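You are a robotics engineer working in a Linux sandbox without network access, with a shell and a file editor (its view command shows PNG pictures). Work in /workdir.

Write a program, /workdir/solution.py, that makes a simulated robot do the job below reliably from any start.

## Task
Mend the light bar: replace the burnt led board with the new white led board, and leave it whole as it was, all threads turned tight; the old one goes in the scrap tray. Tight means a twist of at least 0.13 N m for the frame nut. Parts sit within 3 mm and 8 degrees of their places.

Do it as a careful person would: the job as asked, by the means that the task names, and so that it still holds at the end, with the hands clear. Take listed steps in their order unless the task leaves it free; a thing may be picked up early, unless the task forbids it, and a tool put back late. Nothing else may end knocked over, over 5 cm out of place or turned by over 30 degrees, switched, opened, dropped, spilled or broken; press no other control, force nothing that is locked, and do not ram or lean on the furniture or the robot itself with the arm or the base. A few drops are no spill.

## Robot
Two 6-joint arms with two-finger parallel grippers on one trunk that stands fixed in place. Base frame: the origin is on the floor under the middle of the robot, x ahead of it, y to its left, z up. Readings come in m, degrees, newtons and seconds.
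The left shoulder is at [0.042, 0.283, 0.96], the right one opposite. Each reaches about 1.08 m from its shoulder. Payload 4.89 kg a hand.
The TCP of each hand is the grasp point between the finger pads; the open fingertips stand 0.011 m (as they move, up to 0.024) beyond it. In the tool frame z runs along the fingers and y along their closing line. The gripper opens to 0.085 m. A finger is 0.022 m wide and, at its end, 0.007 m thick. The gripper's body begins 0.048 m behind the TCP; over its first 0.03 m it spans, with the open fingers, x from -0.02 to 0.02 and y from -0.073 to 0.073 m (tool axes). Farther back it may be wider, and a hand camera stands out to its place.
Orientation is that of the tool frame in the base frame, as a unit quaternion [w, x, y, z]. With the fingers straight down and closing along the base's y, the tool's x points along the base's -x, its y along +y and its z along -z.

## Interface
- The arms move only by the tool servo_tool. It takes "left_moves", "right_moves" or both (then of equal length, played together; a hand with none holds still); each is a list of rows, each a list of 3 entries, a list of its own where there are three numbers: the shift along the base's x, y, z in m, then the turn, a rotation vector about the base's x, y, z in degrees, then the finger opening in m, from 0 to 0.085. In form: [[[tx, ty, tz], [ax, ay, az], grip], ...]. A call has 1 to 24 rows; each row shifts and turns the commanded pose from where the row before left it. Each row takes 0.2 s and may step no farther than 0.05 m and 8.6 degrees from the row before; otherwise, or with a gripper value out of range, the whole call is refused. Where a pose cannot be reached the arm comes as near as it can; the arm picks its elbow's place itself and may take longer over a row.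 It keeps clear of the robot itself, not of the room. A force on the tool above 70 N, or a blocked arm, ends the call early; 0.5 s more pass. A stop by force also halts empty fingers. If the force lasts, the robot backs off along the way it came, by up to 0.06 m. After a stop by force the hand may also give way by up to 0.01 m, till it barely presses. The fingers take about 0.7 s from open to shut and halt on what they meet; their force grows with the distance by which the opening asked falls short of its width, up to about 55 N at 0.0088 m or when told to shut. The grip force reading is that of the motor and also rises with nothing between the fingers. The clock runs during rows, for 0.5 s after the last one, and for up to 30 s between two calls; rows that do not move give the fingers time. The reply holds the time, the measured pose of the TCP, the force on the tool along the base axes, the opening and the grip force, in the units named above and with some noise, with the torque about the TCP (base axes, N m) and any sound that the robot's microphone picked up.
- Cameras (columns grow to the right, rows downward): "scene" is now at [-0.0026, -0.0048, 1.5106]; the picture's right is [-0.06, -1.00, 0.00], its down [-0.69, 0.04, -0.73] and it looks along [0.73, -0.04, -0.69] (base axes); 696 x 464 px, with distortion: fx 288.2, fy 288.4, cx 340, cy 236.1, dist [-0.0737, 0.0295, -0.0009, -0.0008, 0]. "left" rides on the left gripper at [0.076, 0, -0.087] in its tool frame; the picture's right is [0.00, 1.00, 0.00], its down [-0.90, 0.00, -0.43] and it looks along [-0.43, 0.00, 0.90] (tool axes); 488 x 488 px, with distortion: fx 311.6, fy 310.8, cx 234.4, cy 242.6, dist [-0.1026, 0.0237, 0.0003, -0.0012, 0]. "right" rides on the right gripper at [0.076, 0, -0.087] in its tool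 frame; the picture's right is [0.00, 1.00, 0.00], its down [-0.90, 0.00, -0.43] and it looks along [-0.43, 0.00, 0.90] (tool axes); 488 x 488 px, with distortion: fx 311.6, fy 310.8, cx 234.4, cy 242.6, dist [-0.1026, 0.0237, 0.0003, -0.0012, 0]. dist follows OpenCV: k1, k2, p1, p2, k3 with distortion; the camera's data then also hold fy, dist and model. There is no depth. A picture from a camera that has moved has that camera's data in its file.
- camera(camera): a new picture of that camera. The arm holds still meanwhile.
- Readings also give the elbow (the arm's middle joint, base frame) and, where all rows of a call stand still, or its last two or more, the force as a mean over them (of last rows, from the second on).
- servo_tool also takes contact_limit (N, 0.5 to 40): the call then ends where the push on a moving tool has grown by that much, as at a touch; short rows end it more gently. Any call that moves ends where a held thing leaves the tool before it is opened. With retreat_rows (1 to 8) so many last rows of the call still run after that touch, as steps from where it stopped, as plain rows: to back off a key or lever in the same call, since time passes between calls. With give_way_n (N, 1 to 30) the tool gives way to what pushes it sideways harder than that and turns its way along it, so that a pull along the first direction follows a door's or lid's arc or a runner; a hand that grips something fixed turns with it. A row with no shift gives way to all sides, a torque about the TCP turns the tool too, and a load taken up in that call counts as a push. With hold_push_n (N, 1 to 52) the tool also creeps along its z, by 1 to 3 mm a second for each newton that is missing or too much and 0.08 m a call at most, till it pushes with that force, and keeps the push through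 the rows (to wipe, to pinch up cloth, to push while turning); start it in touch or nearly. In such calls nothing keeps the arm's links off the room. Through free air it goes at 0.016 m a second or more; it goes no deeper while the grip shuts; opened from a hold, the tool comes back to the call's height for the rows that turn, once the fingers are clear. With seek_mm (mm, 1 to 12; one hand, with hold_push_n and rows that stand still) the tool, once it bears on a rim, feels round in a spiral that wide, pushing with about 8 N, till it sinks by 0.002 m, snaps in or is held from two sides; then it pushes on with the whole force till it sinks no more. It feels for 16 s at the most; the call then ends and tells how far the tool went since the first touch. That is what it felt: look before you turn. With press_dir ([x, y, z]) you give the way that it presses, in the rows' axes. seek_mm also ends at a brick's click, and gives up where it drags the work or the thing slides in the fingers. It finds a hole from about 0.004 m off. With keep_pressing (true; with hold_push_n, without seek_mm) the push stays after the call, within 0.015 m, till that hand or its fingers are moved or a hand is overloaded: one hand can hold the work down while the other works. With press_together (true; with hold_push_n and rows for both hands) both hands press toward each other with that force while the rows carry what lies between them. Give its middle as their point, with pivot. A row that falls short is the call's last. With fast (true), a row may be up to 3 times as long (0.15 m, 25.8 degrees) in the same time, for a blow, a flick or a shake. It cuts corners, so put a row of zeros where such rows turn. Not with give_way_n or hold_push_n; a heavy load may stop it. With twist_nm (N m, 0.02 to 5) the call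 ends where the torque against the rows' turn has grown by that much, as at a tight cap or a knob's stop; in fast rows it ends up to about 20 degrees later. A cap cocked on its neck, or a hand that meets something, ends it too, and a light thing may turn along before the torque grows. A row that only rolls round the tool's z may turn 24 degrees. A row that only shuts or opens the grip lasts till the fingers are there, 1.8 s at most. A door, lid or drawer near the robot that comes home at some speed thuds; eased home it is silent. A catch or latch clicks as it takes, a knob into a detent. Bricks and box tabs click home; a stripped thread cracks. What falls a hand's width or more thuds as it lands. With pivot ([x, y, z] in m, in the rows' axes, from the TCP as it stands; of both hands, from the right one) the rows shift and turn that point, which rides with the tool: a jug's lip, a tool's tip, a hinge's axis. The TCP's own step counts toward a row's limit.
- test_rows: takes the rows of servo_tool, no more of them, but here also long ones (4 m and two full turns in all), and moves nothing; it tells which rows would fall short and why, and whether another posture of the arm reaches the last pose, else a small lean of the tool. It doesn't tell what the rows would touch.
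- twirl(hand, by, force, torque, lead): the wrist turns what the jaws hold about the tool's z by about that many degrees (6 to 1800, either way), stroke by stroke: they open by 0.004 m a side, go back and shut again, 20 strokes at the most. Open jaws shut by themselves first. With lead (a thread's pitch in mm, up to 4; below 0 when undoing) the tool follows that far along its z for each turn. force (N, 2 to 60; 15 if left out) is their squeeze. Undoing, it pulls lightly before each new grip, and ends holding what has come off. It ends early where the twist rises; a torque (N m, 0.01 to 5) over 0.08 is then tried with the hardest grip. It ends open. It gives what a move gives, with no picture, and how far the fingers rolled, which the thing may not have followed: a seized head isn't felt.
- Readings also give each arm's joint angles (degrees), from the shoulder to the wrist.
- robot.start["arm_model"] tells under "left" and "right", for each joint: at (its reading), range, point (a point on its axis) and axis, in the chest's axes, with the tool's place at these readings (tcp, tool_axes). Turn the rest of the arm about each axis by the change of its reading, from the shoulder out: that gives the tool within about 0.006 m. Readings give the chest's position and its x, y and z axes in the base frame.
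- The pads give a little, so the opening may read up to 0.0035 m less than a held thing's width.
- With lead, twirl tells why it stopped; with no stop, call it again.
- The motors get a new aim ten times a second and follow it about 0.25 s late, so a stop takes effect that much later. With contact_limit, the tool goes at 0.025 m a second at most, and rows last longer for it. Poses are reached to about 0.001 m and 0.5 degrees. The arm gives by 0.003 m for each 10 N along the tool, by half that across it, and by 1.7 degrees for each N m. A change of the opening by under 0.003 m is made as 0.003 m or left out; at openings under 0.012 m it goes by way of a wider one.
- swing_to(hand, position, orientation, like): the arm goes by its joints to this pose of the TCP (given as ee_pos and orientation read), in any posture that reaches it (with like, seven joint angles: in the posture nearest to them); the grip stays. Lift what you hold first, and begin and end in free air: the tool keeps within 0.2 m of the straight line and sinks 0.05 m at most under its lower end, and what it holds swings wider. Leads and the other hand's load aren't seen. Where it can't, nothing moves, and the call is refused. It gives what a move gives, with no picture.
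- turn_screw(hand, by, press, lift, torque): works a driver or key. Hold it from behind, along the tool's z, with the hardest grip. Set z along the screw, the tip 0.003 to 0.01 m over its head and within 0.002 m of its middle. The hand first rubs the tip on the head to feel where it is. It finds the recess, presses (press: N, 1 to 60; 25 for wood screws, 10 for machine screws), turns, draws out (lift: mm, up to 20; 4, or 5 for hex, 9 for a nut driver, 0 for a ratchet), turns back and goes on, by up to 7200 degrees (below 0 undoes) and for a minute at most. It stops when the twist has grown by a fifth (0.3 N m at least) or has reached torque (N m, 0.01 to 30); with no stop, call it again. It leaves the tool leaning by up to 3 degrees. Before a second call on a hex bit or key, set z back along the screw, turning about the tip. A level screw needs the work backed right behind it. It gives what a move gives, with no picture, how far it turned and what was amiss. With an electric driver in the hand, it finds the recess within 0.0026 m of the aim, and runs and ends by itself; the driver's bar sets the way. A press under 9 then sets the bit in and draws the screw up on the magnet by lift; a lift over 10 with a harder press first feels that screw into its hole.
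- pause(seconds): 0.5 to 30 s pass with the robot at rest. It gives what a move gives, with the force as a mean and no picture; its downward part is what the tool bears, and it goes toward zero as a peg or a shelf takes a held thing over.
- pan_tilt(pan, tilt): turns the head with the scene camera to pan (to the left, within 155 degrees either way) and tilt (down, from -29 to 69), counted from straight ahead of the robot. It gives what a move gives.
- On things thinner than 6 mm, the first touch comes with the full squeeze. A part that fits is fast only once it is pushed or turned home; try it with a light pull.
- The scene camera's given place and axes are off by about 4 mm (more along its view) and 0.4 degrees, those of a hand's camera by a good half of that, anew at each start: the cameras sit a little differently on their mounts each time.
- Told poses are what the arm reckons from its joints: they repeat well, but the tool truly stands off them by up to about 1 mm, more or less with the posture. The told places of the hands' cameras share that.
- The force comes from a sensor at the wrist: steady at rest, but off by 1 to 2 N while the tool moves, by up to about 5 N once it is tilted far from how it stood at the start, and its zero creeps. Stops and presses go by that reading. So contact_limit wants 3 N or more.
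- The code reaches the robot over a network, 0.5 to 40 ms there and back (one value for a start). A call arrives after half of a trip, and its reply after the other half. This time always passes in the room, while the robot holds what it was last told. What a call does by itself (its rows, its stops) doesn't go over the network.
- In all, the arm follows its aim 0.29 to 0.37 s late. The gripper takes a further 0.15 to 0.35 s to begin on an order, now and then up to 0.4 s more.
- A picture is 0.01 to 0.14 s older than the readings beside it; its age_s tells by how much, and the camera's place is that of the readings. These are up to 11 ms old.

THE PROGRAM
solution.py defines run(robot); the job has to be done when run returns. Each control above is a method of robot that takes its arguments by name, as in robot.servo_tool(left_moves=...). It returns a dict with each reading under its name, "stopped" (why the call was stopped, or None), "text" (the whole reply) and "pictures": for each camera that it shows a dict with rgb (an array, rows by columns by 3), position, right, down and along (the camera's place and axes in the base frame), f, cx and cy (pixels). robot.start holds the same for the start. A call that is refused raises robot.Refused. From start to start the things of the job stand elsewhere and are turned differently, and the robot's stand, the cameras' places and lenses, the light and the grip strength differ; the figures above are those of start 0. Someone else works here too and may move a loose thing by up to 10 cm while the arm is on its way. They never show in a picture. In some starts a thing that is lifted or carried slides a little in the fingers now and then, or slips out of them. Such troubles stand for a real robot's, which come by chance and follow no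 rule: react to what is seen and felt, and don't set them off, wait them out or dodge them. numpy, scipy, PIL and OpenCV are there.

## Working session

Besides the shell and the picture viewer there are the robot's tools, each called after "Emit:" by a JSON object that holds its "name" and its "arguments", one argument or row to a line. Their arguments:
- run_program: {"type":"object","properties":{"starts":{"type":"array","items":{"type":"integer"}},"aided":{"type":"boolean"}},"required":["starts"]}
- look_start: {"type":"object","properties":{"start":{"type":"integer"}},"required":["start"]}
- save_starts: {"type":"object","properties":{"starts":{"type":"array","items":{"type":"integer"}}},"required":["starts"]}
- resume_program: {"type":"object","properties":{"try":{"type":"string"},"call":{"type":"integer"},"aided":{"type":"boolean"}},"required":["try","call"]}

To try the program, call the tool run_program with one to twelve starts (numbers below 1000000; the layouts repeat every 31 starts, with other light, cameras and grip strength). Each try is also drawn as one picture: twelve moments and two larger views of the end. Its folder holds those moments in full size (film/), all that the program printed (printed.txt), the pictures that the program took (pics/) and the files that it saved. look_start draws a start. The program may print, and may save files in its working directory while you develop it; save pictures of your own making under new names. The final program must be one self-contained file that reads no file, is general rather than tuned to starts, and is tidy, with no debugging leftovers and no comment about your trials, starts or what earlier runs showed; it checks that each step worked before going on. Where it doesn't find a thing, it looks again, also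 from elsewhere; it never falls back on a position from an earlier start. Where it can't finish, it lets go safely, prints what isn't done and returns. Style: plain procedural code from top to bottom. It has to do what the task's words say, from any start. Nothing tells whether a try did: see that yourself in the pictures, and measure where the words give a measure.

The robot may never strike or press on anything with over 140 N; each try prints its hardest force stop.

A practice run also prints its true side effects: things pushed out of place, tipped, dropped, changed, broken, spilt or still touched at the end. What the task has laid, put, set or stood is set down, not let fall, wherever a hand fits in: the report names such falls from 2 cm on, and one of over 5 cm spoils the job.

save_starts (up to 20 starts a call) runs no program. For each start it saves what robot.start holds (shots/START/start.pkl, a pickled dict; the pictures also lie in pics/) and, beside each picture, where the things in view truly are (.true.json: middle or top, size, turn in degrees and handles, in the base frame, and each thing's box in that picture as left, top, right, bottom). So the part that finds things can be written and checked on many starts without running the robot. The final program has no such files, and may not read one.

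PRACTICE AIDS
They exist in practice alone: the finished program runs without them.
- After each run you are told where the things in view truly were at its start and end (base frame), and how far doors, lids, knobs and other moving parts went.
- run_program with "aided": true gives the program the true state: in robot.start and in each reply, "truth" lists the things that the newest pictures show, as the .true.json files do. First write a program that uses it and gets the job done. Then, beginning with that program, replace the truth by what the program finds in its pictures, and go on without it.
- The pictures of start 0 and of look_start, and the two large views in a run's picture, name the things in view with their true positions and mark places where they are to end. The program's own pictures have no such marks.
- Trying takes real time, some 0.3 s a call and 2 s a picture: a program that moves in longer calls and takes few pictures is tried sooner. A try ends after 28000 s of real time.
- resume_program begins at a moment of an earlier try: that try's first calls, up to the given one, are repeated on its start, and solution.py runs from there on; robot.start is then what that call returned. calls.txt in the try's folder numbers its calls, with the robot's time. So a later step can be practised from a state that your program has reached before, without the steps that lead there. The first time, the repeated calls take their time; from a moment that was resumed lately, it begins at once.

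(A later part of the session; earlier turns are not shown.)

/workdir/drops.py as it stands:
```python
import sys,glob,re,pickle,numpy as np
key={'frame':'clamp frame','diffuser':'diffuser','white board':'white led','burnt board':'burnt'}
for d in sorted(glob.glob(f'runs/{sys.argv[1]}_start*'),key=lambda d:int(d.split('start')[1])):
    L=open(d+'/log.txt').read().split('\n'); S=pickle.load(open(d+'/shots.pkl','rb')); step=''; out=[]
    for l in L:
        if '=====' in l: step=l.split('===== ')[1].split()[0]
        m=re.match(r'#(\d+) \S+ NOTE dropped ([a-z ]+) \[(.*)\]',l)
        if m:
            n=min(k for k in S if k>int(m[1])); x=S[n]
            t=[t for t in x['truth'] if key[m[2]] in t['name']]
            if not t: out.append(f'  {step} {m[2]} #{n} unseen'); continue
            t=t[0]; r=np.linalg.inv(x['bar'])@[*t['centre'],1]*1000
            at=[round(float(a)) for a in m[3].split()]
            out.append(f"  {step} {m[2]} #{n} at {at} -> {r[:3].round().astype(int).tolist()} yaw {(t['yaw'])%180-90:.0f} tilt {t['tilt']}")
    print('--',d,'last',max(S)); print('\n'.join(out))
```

Emit:
{"name": "run_program", "arguments": {
  "starts": [43,1,3,5,7,11,13,14,20,25,26,30],
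  "aided": true
}}

```text
start 43: the program ran to its end; ended at 1186 s after 518 calls; force stops 0; side effects: none; picture: runs/030_start43/film.png
truly, at the start (base frame, m): white led board middle [0.904, -0.063, 0.803], turned -111.0 degrees; opal diffuser middle [0.87, 0.09, 0.791], turned -90.0 degrees; clamp frame middle [0.87, 0.09, 0.788], turned -90.0 degrees; frame nut middle [0.87, 0.176, 0.803], turned -90.0 degrees; frame nut middle [0.87, 0.004, 0.803], turned -90.0 degrees; lightbar scrap top [0.872, -0.165, 0.764], turned -90.0 degrees; scrap tray middle [0.872, -0.165, 0.773], turned -90.0 degrees; light bar board middle [0.825, 0.09, 0.759], turned -90.0 degrees; light bar housing middle [0.87, 0.09, 0.779], turned -90.0 degrees
truly, at the end (base frame, m): opal diffuser middle [0.869, 0.09, 0.791], turned -90.0 degrees; clamp frame middle [0.869, 0.09, 0.788], turned -90.0 degrees; frame nut middle [0.792, 0.219, 0.77], turned -51.0 degrees; frame nut middle [0.793, -0.039, 0.77], turned -49.0 degrees; burnt led board middle [0.872, -0.165, 0.771], turned -90.0 degrees; lightbar scrap top [0.872, -0.165, 0.764], turned -90.0 degrees
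truly, parts that move: right clamp knob turns from 0 (shut) to 120 (open) degrees: 0 at the start, 0 to 0 on the way, 0 at the end; touch panel turns from 21 (shut) to 50 (open) degrees: 20.7 at the start, 20.7 to 20.7 on the way, 20.7 at the end; left clamp knob turns from 0 (shut) to 120 (open) degrees: 0 at the start, 0 to 0 on the way, 0 at the end; near dimmer dial turns from -120 (shut) to 120 (open) degrees: 0 at the start, 0 to 0 on the way, 0 at the end; near light head turns from -20 (shut) to 30 (open) degrees: 0 at the start, 0 to 0 on the way, 0 at the end; right spring contact slides from 0 (shut) to 4 (open) mm: -0 at the start, -0 to -0 on the way, -0 at the end; left spring contact slides from 0 (shut) to 4 (open) mm: -0 at the start, -0 to -0 on the way, -0 at the end; near light switch turns from -12 (shut) to 12 (open) degrees: 12 at the start, 12 to 12 on the way, 12 at the end
The light bar is mended.

start 1: the program ran to its end; ended at 1061 s after 496 calls; force stops 0; side effects: none; picture: runs/030_start1/film.png
truly, at the start (base frame, m): white led board middle [0.659, -0.134, 0.772], turned -71.0 degrees; opal diffuser middle [0.77, 0.04, 0.791], turned -90.0 degrees; clamp frame middle [0.77, 0.04, 0.788], turned -90.0 degrees; frame nut middle [0.77, 0.126, 0.803], turned -90.0 degrees; frame nut middle [0.77, -0.046, 0.803], turned -90.0 degrees; lightbar scrap top [0.772, -0.215, 0.764], turned -90.0 degrees; light bar board middle [0.725, 0.04, 0.759], turned -90.0 degrees; scrap tray middle [0.772, -0.215, 0.773], turned -90.0 degrees; light bar housing middle [0.77, 0.04, 0.779], turned -90.0 degrees
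truly, at the end (base frame, m): opal diffuser middle [0.77, 0.039, 0.791], turned -90.0 degrees; clamp frame middle [0.769, 0.039, 0.788], turned -89.0 degrees; frame nut middle [0.68, 0.13, 0.769], turned -64.0 degrees; frame nut middle [0.692, -0.046, 0.77], turned -53.0 degrees; burnt led board middle [0.772, -0.215, 0.771], turned -90.0 degrees; lightbar scrap top [0.772, -0.215, 0.764], turned -90.0 degrees
truly, parts that move: near dimmer dial turns from -120 (shut) to 120 (open) degrees: 0 at the start, 0 to 0 on the way, 0 at the end; near light head turns from -20 (shut) to 30 (open) degrees: 0 at the start, 0 to 0 on the way, 0 at the end; near light switch turns from -12 (shut) to 12 (open) degrees: 12 at the start, 12 to 12 on the way, 12 at the end; touch panel turns from 21 (shut) to 50 (open) degrees: 20.7 at the start, 20.7 to 20.7 on the way, 20.7 at the end
The light bar is mended.

start 3: the program ran to its end; ended at 1134 s after 515 calls; force stops 0; side effects: none; picture: runs/030_start3/film.png
truly, at the start (base frame, m): white led board middle [0.782, 0.039, 0.767], turned 90.0 degrees; opal diffuser middle [0.92, 0.19, 0.791], turned -90.0 degrees; clamp frame middle [0.92, 0.19, 0.788], turned -90.0 degrees; frame nut middle [0.92, 0.276, 0.803], turned -90.0 degrees; frame nut middle [0.92, 0.104, 0.803], turned -90.0 degrees; lightbar scrap top [0.922, -0.065, 0.764], turned -90.0 degrees
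truly, at the end (base frame, m): opal diffuser middle [0.92, 0.19, 0.791], turned -90.0 degrees; clamp frame middle [0.92, 0.19, 0.788], turned -90.0 degrees; frame nut middle [0.823, 0.269, 0.77], turned -63.0 degrees; frame nut middle [0.842, 0.104, 0.77], turned -57.0 degrees; burnt led board middle [0.922, -0.066, 0.771], turned -91.0 degrees; lightbar scrap top [0.922, -0.065, 0.764], turned -90.0 degrees
truly, parts that move: near dimmer dial turns from -120 (shut) to 120 (open) degrees: 0 at the start, 0 to 0 on the way, 0 at the end; near light head turns from -20 (shut) to 30 (open) degrees: 0 at the start, 0 to 0 on the way, 0 at the end; near light switch turns from -12 (shut) to 12 (open) degrees: 12 at the start, 12 to 12 on the way, 12 at the end
The light bar is mended.

start 5: the program ran to its end; ended at 1044 s after 514 calls; force stops 0; side effects: none; picture: runs/030_start5/film.png
truly, at the start (base frame, m): white led board middle [0.715, -0.14, 0.771], turned 87.0 degrees; opal diffuser middle [0.82, 0.19, 0.791], turned -90.0 degrees; clamp frame middle [0.82, 0.19, 0.788], turned -90.0 degrees; frame nut middle [0.82, 0.276, 0.803], turned -90.0 degrees; frame nut middle [0.82, 0.104, 0.803], turned -90.0 degrees; lightbar scrap top [0.822, -0.065, 0.764], turned -90.0 degrees; light bar board middle [0.775, 0.19, 0.759], turned -90.0 degrees; light bar housing middle [0.82, 0.19, 0.779], turned -90.0 degrees; scrap tray middle [0.822, -0.065, 0.773], turned -90.0 degrees
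truly, at the end (base frame, m): opal diffuser middle [0.82, 0.19, 0.791], turned -90.0 degrees; clamp frame middle [0.82, 0.19, 0.788], turned -90.0 degrees; frame nut middle [0.742, 0.276, 0.77], turned -47.0 degrees; frame nut middle [0.741, 0.105, 0.77], turned -44.0 degrees; burnt led board middle [0.821, -0.062, 0.771], turned -90.0 degrees; lightbar scrap top [0.822, -0.065, 0.764], turned -90.0 degrees
truly, parts that move: near dimmer dial turns from -120 (shut) to 120 (open) degrees: 0 at the start, 0 to 0 on the way, 0 at the end; near light head turns from -20 (shut) to 30 (open) degrees: 0 at the start, 0 to 0 on the way, 0 at the end; near light switch turns from -12 (shut) to 12 (open) degrees: 12 at the start, 12 to 12 on the way, 12 at the end; right clamp knob turns from 0 (shut) to 120 (open) degrees: 0 at the start, 0 to 0 on the way, 0 at the end; touch panel turns from 21 (shut) to 50 (open) degrees: 20.7 at the start, 20.7 to 20.7 on the way, 20.7 at the end
The light bar is mended.

start 7: the program ran to its end; ended at 996 s after 461 calls; force stops 0; side effects: none; picture: runs/030_start7/film.png
truly, at the start (base frame, m): white led board middle [0.768, -0.097, 0.775], turned 91.0 degrees; opal diffuser middle [0.87, 0.14, 0.791], turned -90.0 degrees; clamp frame middle [0.87, 0.14, 0.788], turned -90.0 degrees; frame nut middle [0.87, 0.226, 0.803], turned -90.0 degrees; frame nut middle [0.87, 0.054, 0.803], turned -90.0 degrees; lightbar scrap top [0.872, -0.115, 0.764], turned -90.0 degrees; light bar board middle [0.825, 0.14, 0.759], turned -90.0 degrees; light bar housing middle [0.87, 0.14, 0.779], turned -90.0 degrees
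truly, at the end (base frame, m): white led board middle [0.869, 0.14, 0.773], turned 90.0 degrees; opal diffuser middle [0.781, 0.205, 0.771], turned -89.0 degrees; clamp frame middle [0.87, 0.38, 0.765], turned -90.0 degrees; frame nut middle [0.748, 0.238, 0.77], turned -109.0 degrees; frame nut middle [0.792, 0.054, 0.77], turned -45.0 degrees; burnt led board middle [0.872, -0.115, 0.771], turned -90.0 degrees; lightbar scrap top [0.872, -0.115, 0.764], turned -90.0 degrees
truly, parts that move: near dimmer dial turns from -120 (shut) to 120 (open) degrees: 0 at the start, 0 to 0 on the way, 0 at the end; near light head turns from -20 (shut) to 30 (open) degrees: 0 at the start, 0 to 0 on the way, 0 at the end; near light switch turns from -12 (shut) to 12 (open) degrees: 12 at the start, 12 to 12 on the way, 12 at the end
Stopped because the diffuser could not be seated.
Not done: put on diffuser, put on frame

start 11: the program ran to its end; ended at 946 s after 370 calls; force stops 0; side effects: none; picture: runs/030_start11/film.png
truly, at the start (base frame, m): white led board middle [0.747, -0.268, 0.768], turned 69.0 degrees; opal diffuser middle [0.87, 0.09, 0.791], turned -90.0 degrees; clamp frame middle [0.87, 0.09, 0.788], turned -90.0 degrees; frame nut middle [0.87, 0.176, 0.803], turned -90.0 degrees; frame nut middle [0.87, 0.004, 0.803], turned -90.0 degrees; lightbar scrap top [0.872, -0.165, 0.764], turned -90.0 degrees; scrap tray middle [0.872, -0.165, 0.773], turned -90.0 degrees; light bar board middle [0.825, 0.09, 0.759], turned -90.0 degrees; stylus middle [1.016, -0.3, 0.753], turned -78.0 degrees; light bar housing middle [0.87, 0.09, 0.779], turned -90.0 degrees
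truly, at the end (base frame, m): white led board middle [0.803, -0.019, 0.771], turned 79.0 degrees; opal diffuser middle [0.775, 0.329, 0.771], turned -90.0 degrees; clamp frame middle [0.869, 0.33, 0.765], turned -90.0 degrees; frame nut middle [0.79, 0.175, 0.77], turned -56.0 degrees; frame nut middle [0.787, 0.004, 0.771], turned -63.0 degrees; burnt led board middle [0.872, -0.166, 0.771], turned -90.0 degrees; lightbar scrap top [0.872, -0.165, 0.764], turned -90.0 degrees
truly, parts that move: near dimmer dial turns from -120 (shut) to 120 (open) degrees: 0 at the start, 0 to 0 on the way, 0 at the end; near light head turns from -20 (shut) to 30 (open) degrees: 0 at the start, 0 to 0 on the way, 0 at the end; near light switch turns from -12 (shut) to 12 (open) degrees: 12 at the start, 12 to 12 on the way, 12 at the end; touch panel turns from 21 (shut) to 50 (open) degrees: 20.7 at the start, 20.7 to 20.7 on the way, 20.7 at the end; right clamp knob turns from 0 (shut) to 120 (open) degrees: 0 at the start, 0 to 0 on the way, 0 at the end; left clamp knob turns from 0 (shut) to 120 (open) degrees: 0 at the start, 0 to 0 on the way, 0 at the end; right spring contact slides from 0 (shut) to 4 (open) mm: -0 at the start, -0 to -0 on the way, -0 at the end; left spring contact slides from 0 (shut) to 4 (open) mm: -0 at the start, -0 to -0 on the way, -0 at the end
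Stopped because the white board was not found.
Not done: put on white board, put on diffuser, put on frame

start 13: the program ran to its end; ended at 806 s after 334 calls; force stops 0; side effects: none; picture: runs/030_start13/film.png
truly, at the start (base frame, m): white led board middle [0.826, -0.188, 0.772], turned 88.0 degrees; opal diffuser middle [0.92, 0.14, 0.791], turned -90.0 degrees; clamp frame middle [0.92, 0.14, 0.788], turned -90.0 degrees; frame nut middle [0.92, 0.226, 0.803], turned -90.0 degrees; frame nut middle [0.92, 0.054, 0.803], turned -90.0 degrees; lightbar scrap top [0.818, 0.015, 0.764], turned 84.0 degrees; scrap tray middle [0.818, 0.015, 0.773], turned 84.0 degrees
truly, at the end (base frame, m): white led board middle [0.826, -0.188, 0.772], turned 88.0 degrees; opal diffuser middle [0.825, 0.38, 0.771], turned -90.0 degrees; clamp frame middle [0.92, 0.38, 0.765], turned -90.0 degrees; frame nut middle [0.842, 0.225, 0.77], turned -50.0 degrees; frame nut middle [0.842, 0.14, 0.77], turned -37.0 degrees; burnt led board middle [0.883, 0.081, 0.776], turned -89.0 degrees; lightbar scrap top [0.817, 0.015, 0.764], turned 85.0 degrees
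truly, parts that move: near light head turns from -20 (shut) to 30 (open) degrees: 0 at the start, 0 to 0 on the way, 0 at the end; near light switch turns from -12 (shut) to 12 (open) degrees: 12 at the start, 12 to 12 on the way, 12 at the end; near dimmer dial turns from -120 (shut) to 120 (open) degrees: 0 at the start, 0 to 0 on the way, 0 at the end; right clamp knob turns from 0 (shut) to 120 (open) degrees: 0 at the start, 0 to 0 on the way, 0 at the end; touch panel turns from 21 (shut) to 50 (open) degrees: 20.7 at the start, 20.7 to 20.7 on the way, 20.7 at the end; left clamp knob turns from 0 (shut) to 120 (open) degrees: 0 at the start, 0 to 0 on the way, 0 at the end; right spring contact slides from 0 (shut) to 4 (open) mm: -0 at the start, -0 to -0 on the way, -0 at the end; left spring contact slides from 0 (shut) to 4 (open) mm: -0 at the start, -0 to -0 on the way, -0 at the end
Stopped because the burnt board was not found.
Not done: scrap burnt board, put on white board, put on diffuser, put on frame

start 14: the program ran to its end; ended at 1087 s after 504 calls; force stops 0; side effects: none; picture: runs/030_start14/film.png
truly, at the start (base frame, m): white led board middle [0.682, -0.119, 0.769], turned 82.0 degrees; opal diffuser middle [0.82, 0.09, 0.791], turned -90.0 degrees; clamp frame middle [0.82, 0.09, 0.788], turned -90.0 degrees; frame nut middle [0.82, 0.176, 0.803], turned -90.0 degrees; frame nut middle [0.82, 0.004, 0.803], turned -90.0 degrees; lightbar scrap top [0.822, -0.165, 0.764], turned -90.0 degrees; light bar board middle [0.775, 0.09, 0.759], turned -90.0 degrees; light bar housing middle [0.82, 0.09, 0.779], turned -90.0 degrees; scrap tray middle [0.822, -0.165, 0.773], turned -90.0 degrees
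truly, at the end (base frame, m): opal diffuser middle [0.82, 0.09, 0.791], turned -90.0 degrees; clamp frame middle [0.819, 0.09, 0.788], turned -90.0 degrees; frame nut middle [0.742, 0.176, 0.77], turned -56.0 degrees; frame nut middle [0.741, 0.004, 0.77], turned -48.0 degrees; burnt led board middle [0.822, -0.165, 0.771], turned -90.0 degrees; lightbar scrap top [0.822, -0.165, 0.764], turned -90.0 degrees
truly, parts that move: near dimmer dial turns from -120 (shut) to 120 (open) degrees: 0 at the start, 0 to 0 on the way, 0 at the end; near light head turns from -20 (shut) to 30 (open) degrees: 0 at the start, 0 to 0 on the way, 0 at the end; near light switch turns from -12 (shut) to 12 (open) degrees: 12 at the start, 12 to 12 on the way, 12 at the end; touch panel turns from 21 (shut) to 50 (open) degrees: 20.7 at the start, 20.7 to 20.7 on the way, 20.7 at the end
The light bar is mended.

start 20: the program ran to its end; ended at 1100 s after 504 calls; force stops 0; side effects: none; picture: runs/030_start20/film.png
truly, at the start (base frame, m): white led board middle [0.679, -0.186, 0.767], turned 94.0 degrees; opal diffuser middle [0.82, 0.04, 0.791], turned -90.0 degrees; clamp frame middle [0.82, 0.04, 0.788], turned -90.0 degrees; frame nut middle [0.82, 0.126, 0.803], turned -90.0 degrees; frame nut middle [0.82, -0.046, 0.803], turned -90.0 degrees; lightbar scrap top [0.802, -0.233, 0.764], turned -91.0 degrees; light bar board middle [0.775, 0.04, 0.759], turned -90.0 degrees; light bar housing middle [0.82, 0.04, 0.779], turned -90.0 degrees; scrap tray middle [0.802, -0.233, 0.773], turned -91.0 degrees; light bar leaflet middle [0.976, 0.04, 0.883], turned -90.0 degrees; sticky notes middle [0.97, 0.31, 0.755], turned -97.0 degrees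; mug middle [0.98, 0.45, 0.797], turned -30.0 degrees
truly, at the end (base frame, m): opal diffuser middle [0.82, 0.04, 0.791], turned -90.0 degrees; clamp frame middle [0.82, 0.04, 0.788], turned -90.0 degrees; frame nut middle [0.743, 0.126, 0.77], turned -38.0 degrees; frame nut middle [0.742, -0.046, 0.77], turned -42.0 degrees; burnt led board middle [0.802, -0.233, 0.771], turned -91.0 degrees; lightbar scrap top [0.802, -0.233, 0.764], turned -91.0 degrees
truly, parts that move: near dimmer dial turns from -120 (shut) to 120 (open) degrees: 0 at the start, 0 to 0 on the way, 0 at the end; near light head turns from -20 (shut) to 30 (open) degrees: 0 at the start, 0 to 0 on the way, 0 at the end; near light switch turns from -12 (shut) to 12 (open) degrees: 12 at the start, 12 to 12 on the way, 12 at the end; touch panel turns from 21 (shut) to 50 (open) degrees: 20.7 at the start, 20.7 to 20.7 on the way, 20.7 at the end
The light bar is mended.

start 25: the program ran to its end; ended at 1177 s after 547 calls; force stops 0; side effects: none; picture: runs/030_start25/film.png
truly, at the start (base frame, m): white led board middle [0.796, 0.009, 0.771], turned 77.0 degrees; opal diffuser middle [0.92, 0.19, 0.791], turned -90.0 degrees; clamp frame middle [0.92, 0.19, 0.788], turned -90.0 degrees; frame nut middle [0.92, 0.276, 0.803], turned -90.0 degrees; frame nut middle [0.92, 0.104, 0.803], turned -90.0 degrees; lightbar scrap top [0.922, -0.065, 0.764], turned -90.0 degrees; scrap tray middle [0.922, -0.065, 0.773], turned -90.0 degrees
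truly, at the end (base frame, m): opal diffuser middle [0.92, 0.189, 0.791], turned -90.0 degrees; clamp frame middle [0.92, 0.19, 0.788], turned -90.0 degrees; frame nut middle [0.827, 0.268, 0.77], turned -62.0 degrees; frame nut middle [0.843, 0.104, 0.77], turned -44.0 degrees; burnt led board middle [0.922, -0.065, 0.771], turned -90.0 degrees; lightbar scrap top [0.922, -0.065, 0.764], turned -90.0 degrees
truly, parts that move: near light head turns from -20 (shut) to 30 (open) degrees: 0 at the start, 0 to 0 on the way, 0 at the end; near light switch turns from -12 (shut) to 12 (open) degrees: 12 at the start, 12 to 12 on the way, 12 at the end; near dimmer dial turns from -120 (shut) to 120 (open) degrees: 0 at the start, 0 to 0 on the way, 0 at the end; touch panel turns from 21 (shut) to 50 (open) degrees: 20.7 at the start, 20.7 to 20.7 on the way, 20.7 at the end
The light bar is mended.

start 26: the program ran to its end; ended at 1100 s after 503 calls; force stops 0; side effects: none; picture: runs/030_start26/film.png
truly, at the start (base frame, m): white led board middle [0.81, -0.014, 0.773], turned 88.0 degrees; opal diffuser middle [0.92, 0.19, 0.791], turned -90.0 degrees; clamp frame middle [0.92, 0.19, 0.788], turned -90.0 degrees; frame nut middle [0.92, 0.276, 0.803], turned -90.0 degrees; frame nut middle [0.92, 0.104, 0.803], turned -90.0 degrees; lightbar scrap top [0.922, -0.065, 0.764], turned -90.0 degrees
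truly, at the end (base frame, m): opal diffuser middle [0.919, 0.189, 0.791], turned -90.0 degrees; clamp frame middle [0.919, 0.189, 0.788], turned -90.0 degrees; frame nut middle [0.841, 0.276, 0.77], turned -49.0 degrees; frame nut middle [0.859, 0.104, 0.77], turned -88.0 degrees; burnt led board middle [0.922, -0.066, 0.771], turned -90.0 degrees; lightbar scrap top [0.922, -0.065, 0.764], turned -90.0 degrees
truly, parts that move: near dimmer dial turns from -120 (shut) to 120 (open) degrees: 0 at the start, 0 to 0 on the way, 0 at the end; near light head turns from -20 (shut) to 30 (open) degrees: 0 at the start, 0 to 0 on the way, 0 at the end; near light switch turns from -12 (shut) to 12 (open) degrees: 12 at the start, 12 to 12 on the way, 12 at the end
The light bar is mended.

start 30: the program ran to its end; ended at 1028 s after 485 calls; force stops 0; side effects: none; picture: runs/030_start30/film.png
truly, at the start (base frame, m): white led board middle [0.767, -0.27, 0.775], turned -90.0 degrees; opal diffuser middle [0.87, -0.01, 0.791], turned -90.0 degrees; clamp frame middle [0.87, -0.01, 0.788], turned -90.0 degrees; frame nut middle [0.87, 0.076, 0.803], turned -90.0 degrees; frame nut middle [0.87, -0.096, 0.803], turned -90.0 degrees; lightbar scrap top [0.872, -0.265, 0.764], turned -90.0 degrees; scrap tray middle [0.872, -0.265, 0.773], turned -90.0 degrees; light bar board middle [0.825, -0.01, 0.759], turned -90.0 degrees; light bar housing middle [0.87, -0.01, 0.779], turned -90.0 degrees; stylus middle [1.016, -0.4, 0.753], turned -78.0 degrees
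truly, at the end (base frame, m): opal diffuser middle [0.87, -0.01, 0.791], turned -90.0 degrees; clamp frame middle [0.869, -0.01, 0.788], turned -90.0 degrees; frame nut middle [0.777, 0.082, 0.77], turned -112.0 degrees; frame nut middle [0.793, -0.096, 0.77], turned -47.0 degrees; burnt led board middle [0.873, -0.247, 0.771], turned -90.0 degrees; lightbar scrap top [0.872, -0.265, 0.764], turned -90.0 degrees
truly, parts that move: near dimmer dial turns from -120 (shut) to 120 (open) degrees: 0 at the start, 0 to 0 on the way, 0 at the end; near light head turns from -20 (shut) to 30 (open) degrees: 0 at the start, 0 to 0 on the way, 0 at the end; near light switch turns from -12 (shut) to 12 (open) degrees: 12 at the start, 12 to 12 on the way, 12 at the end
The light bar is mended.
```

```bash
cd /workdir; python3 drops.py 030 | awk '/^--/{d=$2; next} $NF>24 || (d ~ /start(7|11|13)$/ && !/frame/) {print substr(d,10), $0}'; cat > lg.sh <<'EOF'
#!/bin/bash
# lg.sh TRY from to [n]: condensed log
awk -v a=$2 -v b=$3 '{k=substr($1,2)+0} k>=a && k<=b' runs/$1/log.txt | awk '!($3=="sight" && $(($4=="white"||$4=="burnt"||$5=="nut")?6:5)<0.6)' | grep -v '      \. .* e \[' | cut -d' ' -f1,3- | sed 's/  */ /g; s/STOP stopped in//' | cut -c1-135 | awk '{k=$1 $2} k!=p {print} {p=k}' | head -${4:-30}
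EOF
chmod +x lg.sh; ./lg.sh 030_start7 385 461 28
```

```text
start1   put_on white board #328 at [-43, 27] -> [-46, 42, 19] yaw 0 tilt 38
start1   put_on diffuser #390 at [28, 11] -> [27, 54, 23] yaw -3 tilt 26
start3   lay_aside diffuser #247 at [76, 31] -> [77, 39, 27] yaw 0 tilt 44
start3   put_on white board #332 at [-51, 47] -> [-52, 44, 19] yaw 0 tilt 34
start5   lay_aside diffuser #260 at [59, 23] -> [60, 40, 25] yaw 0 tilt 39
start7   lay_aside diffuser #247 at [161, 64] -> [163, 65, 24] yaw 3 tilt 7
start7   scrap burnt board #290 at [-174, -1] -> [-195, -1, 27] yaw 0 tilt 13
start7   put_on white board #333 at [-89, 38] -> [-87, 45, 18] yaw 4 tilt 35
start7   put_on diffuser #393 at [65, 26] -> [65, 89, 12] yaw 1 tilt 180
start11   lay_aside diffuser #247 at [99, 40] -> [98, 48, 23] yaw -2 tilt 29
start11   scrap burnt board #289 at [-120, 0] -> [-122, 1, 40] yaw -1 tilt 9
start11   put_on white board #328 at [-111, 38] -> [-108, 67, 12] yaw -11 tilt 162
start13   lay_aside diffuser #247 at [44, 18] -> [43, 40, 26] yaw 0 tilt 43
start13   scrap burnt board #295 at [-60, 50] -> [-59, 38, 17] yaw 1 tilt 116
start14   lay_aside diffuser #247 at [81, 32] -> [80, 41, 25] yaw 0 tilt 39
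start14   put_on white board #334 at [-94, 61] -> [-95, 51, 18] yaw 1 tilt 34
start14   put_on diffuser #395 at [32, 13] -> [29, 43, 24] yaw 0 tilt 35
start20   put_on white board #332 at [-38, 24] -> [-37, 44, 17] yaw 0 tilt 37
start20   put_on diffuser #394 at [25, 10] -> [27, 44, 23] yaw 0 tilt 33
start25   lay_aside diffuser #270 at [105, 42] -> [103, 46, 23] yaw -3 tilt 31
start25   scrap burnt board #312 at [-94, -2] -> [-103, -2, 38] yaw -3 tilt 28
start25   put_on diffuser #437 at [58, 23] -> [57, 49, 22] yaw 0 tilt 27
start26   lay_aside diffuser #248 at [102, 41] -> [102, 47, 24] yaw -3 tilt 30
start26   put_on white board #329 at [-117, 63] -> [-116, 52, 18] yaw -6 tilt 38
start26   put_on diffuser #392 at [87, 34] -> [86, 43, 24] yaw -1 tilt 33
start30   lay_aside diffuser #249 at [76, 31] -> [76, 39, 26] yaw 0 tilt 44
start30   put_on diffuser #376 at [39, 16] -> [40, 51, 22] yaw -1 tilt 26
start43   lay_aside diffuser #297 at [25, 11] -> [27, 43, 25] yaw 0 tilt 33
start43   put_on diffuser #399 at [120, 47] -> [125, 41, 24] yaw -7 tilt 33
#386 sight diffuser 0.99 0.98 0.89 [0.7755 0.3788 0.8073 h90.1 t0.1] err [-0.55 -1.17 -0.73] dyaw 0.1 tilt 0
#386 slid [0.78 0.10 -0.32 -0.01 -0.11 -0.09]
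#389 NOTE dropped diffuser [64.85 25.54]
#389 LOST diffuser
#393 search diffuser
#393 sight diffuser 0.95 0.99 0.73 [0.7775 0.2049 0.7705 h91.0 t5.8] err [-2.36 -0.21 10.42] dyaw -0.0 tilt 180
#393 measure bar 0.39 0.56 [0.8697 0.1389 0.7591 h89.6 t0.0] err [-0.26 -1.14 -0.86] dyaw -0.4 tilt 0
#393 grasp diffuser left 0.00 68.33 44.57
#396 measure bar 0.72 0.93 [0.8692 0.1391 0.7591 h89.6 t0.0] err [-0.82 -0.91 -0.85] dyaw -0.4 tilt 0
#399 sight diffuser 0.99 0.99 0.99 [0.7807 0.2040 0.7785 h91.2 t0.0] err [-0.25 -0.95 18.52] dyaw 0.2 tilt 180
#402 LOST diffuser
#406 sight diffuser 1.00 0.99 0.99 [0.7804 0.2038 0.7786 h91.2 t0.0] err [-0.61 -1.20 18.56] dyaw 0.2 tilt 180
#406 grasp diffuser left 0.00 74.48 44.61
#409 measure bar 0.69 0.89 [0.8693 0.1388 0.7591 h89.5 t0.0] err [-0.65 -1.16 -0.87] dyaw -0.5 tilt 0
#412 sight diffuser 1.00 0.99 0.99 [0.7804 0.2039 0.7785 h91.2 t0.0] err [-0.61 -1.06 18.45] dyaw 0.2 tilt 180
#415 LOST diffuser
#419 sight diffuser 1.00 0.99 0.99 [0.7804 0.2039 0.7787 h91.2 t0.0] err [-0.62 -1.07 18.70] dyaw 0.2 tilt 180
#419 grasp diffuser left 0.00 74.49 44.52
#422 measure bar 0.76 0.92 [0.8694 0.1391 0.7593 h89.5 t0.0] err [-0.62 -0.90 -0.66] dyaw -0.5 tilt 0
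#425 sight diffuser 0.99 0.99 0.99 [0.7803 0.2041 0.7783 h91.1 t0.0] err [-0.70 -0.85 18.35] dyaw 0.1 tilt 180
#428 LOST diffuser
#432 sight diffuser 1.00 0.99 0.99 [0.7803 0.2043 0.7784 h91.1 t0.0] err [-0.69 -0.66 18.41] dyaw 0.1 tilt 180
#432 grasp diffuser left 0.00 74.54 44.54
#435 measure bar 0.74 0.91 [0.8689 0.1390 0.7590 h89.5 t0.0] err [-1.06 -0.96 -0.97] dyaw -0.5 tilt 0
#438 sight diffuser 1.00 0.99 0.99 [0.7805 0.2042 0.7785 h91.1 t0.0] err [-0.47 -0.80 18.48] dyaw 0.1 tilt 180
#441 LOST diffuser
#445 sight diffuser 0.99 0.99 0.99 [0.7804 0.2041 0.7785 h91.2 t0.0] err [-0.57 -0.89 18.55] dyaw 0.2 tilt 180
#445 grasp diffuser left 0.00 74.49 44.70
```

```bash
cd /workdir && cat build.sh && ./build.sh && wc -l src/*.py solution.py
```

```text
#!/bin/bash
# build.sh [final]: concatenates src/ into solution.py
cd /workdir
if [ "$1" = final ]; then cat src/[a-y]_*.py | grep -v '#D$' > solution.py; else cat src/[a-z]_*.py > solution.py; fi
python3 -m py_compile solution.py && wc -l solution.py
1395 solution.py
    54 src/a_geom.py
    99 src/b_shapes.py
   214 src/c_view.py
   201 src/d_arm.py
   782 src/e_task.py
    45 src/z_dev.py
  1395 solution.py
  2790 total
```

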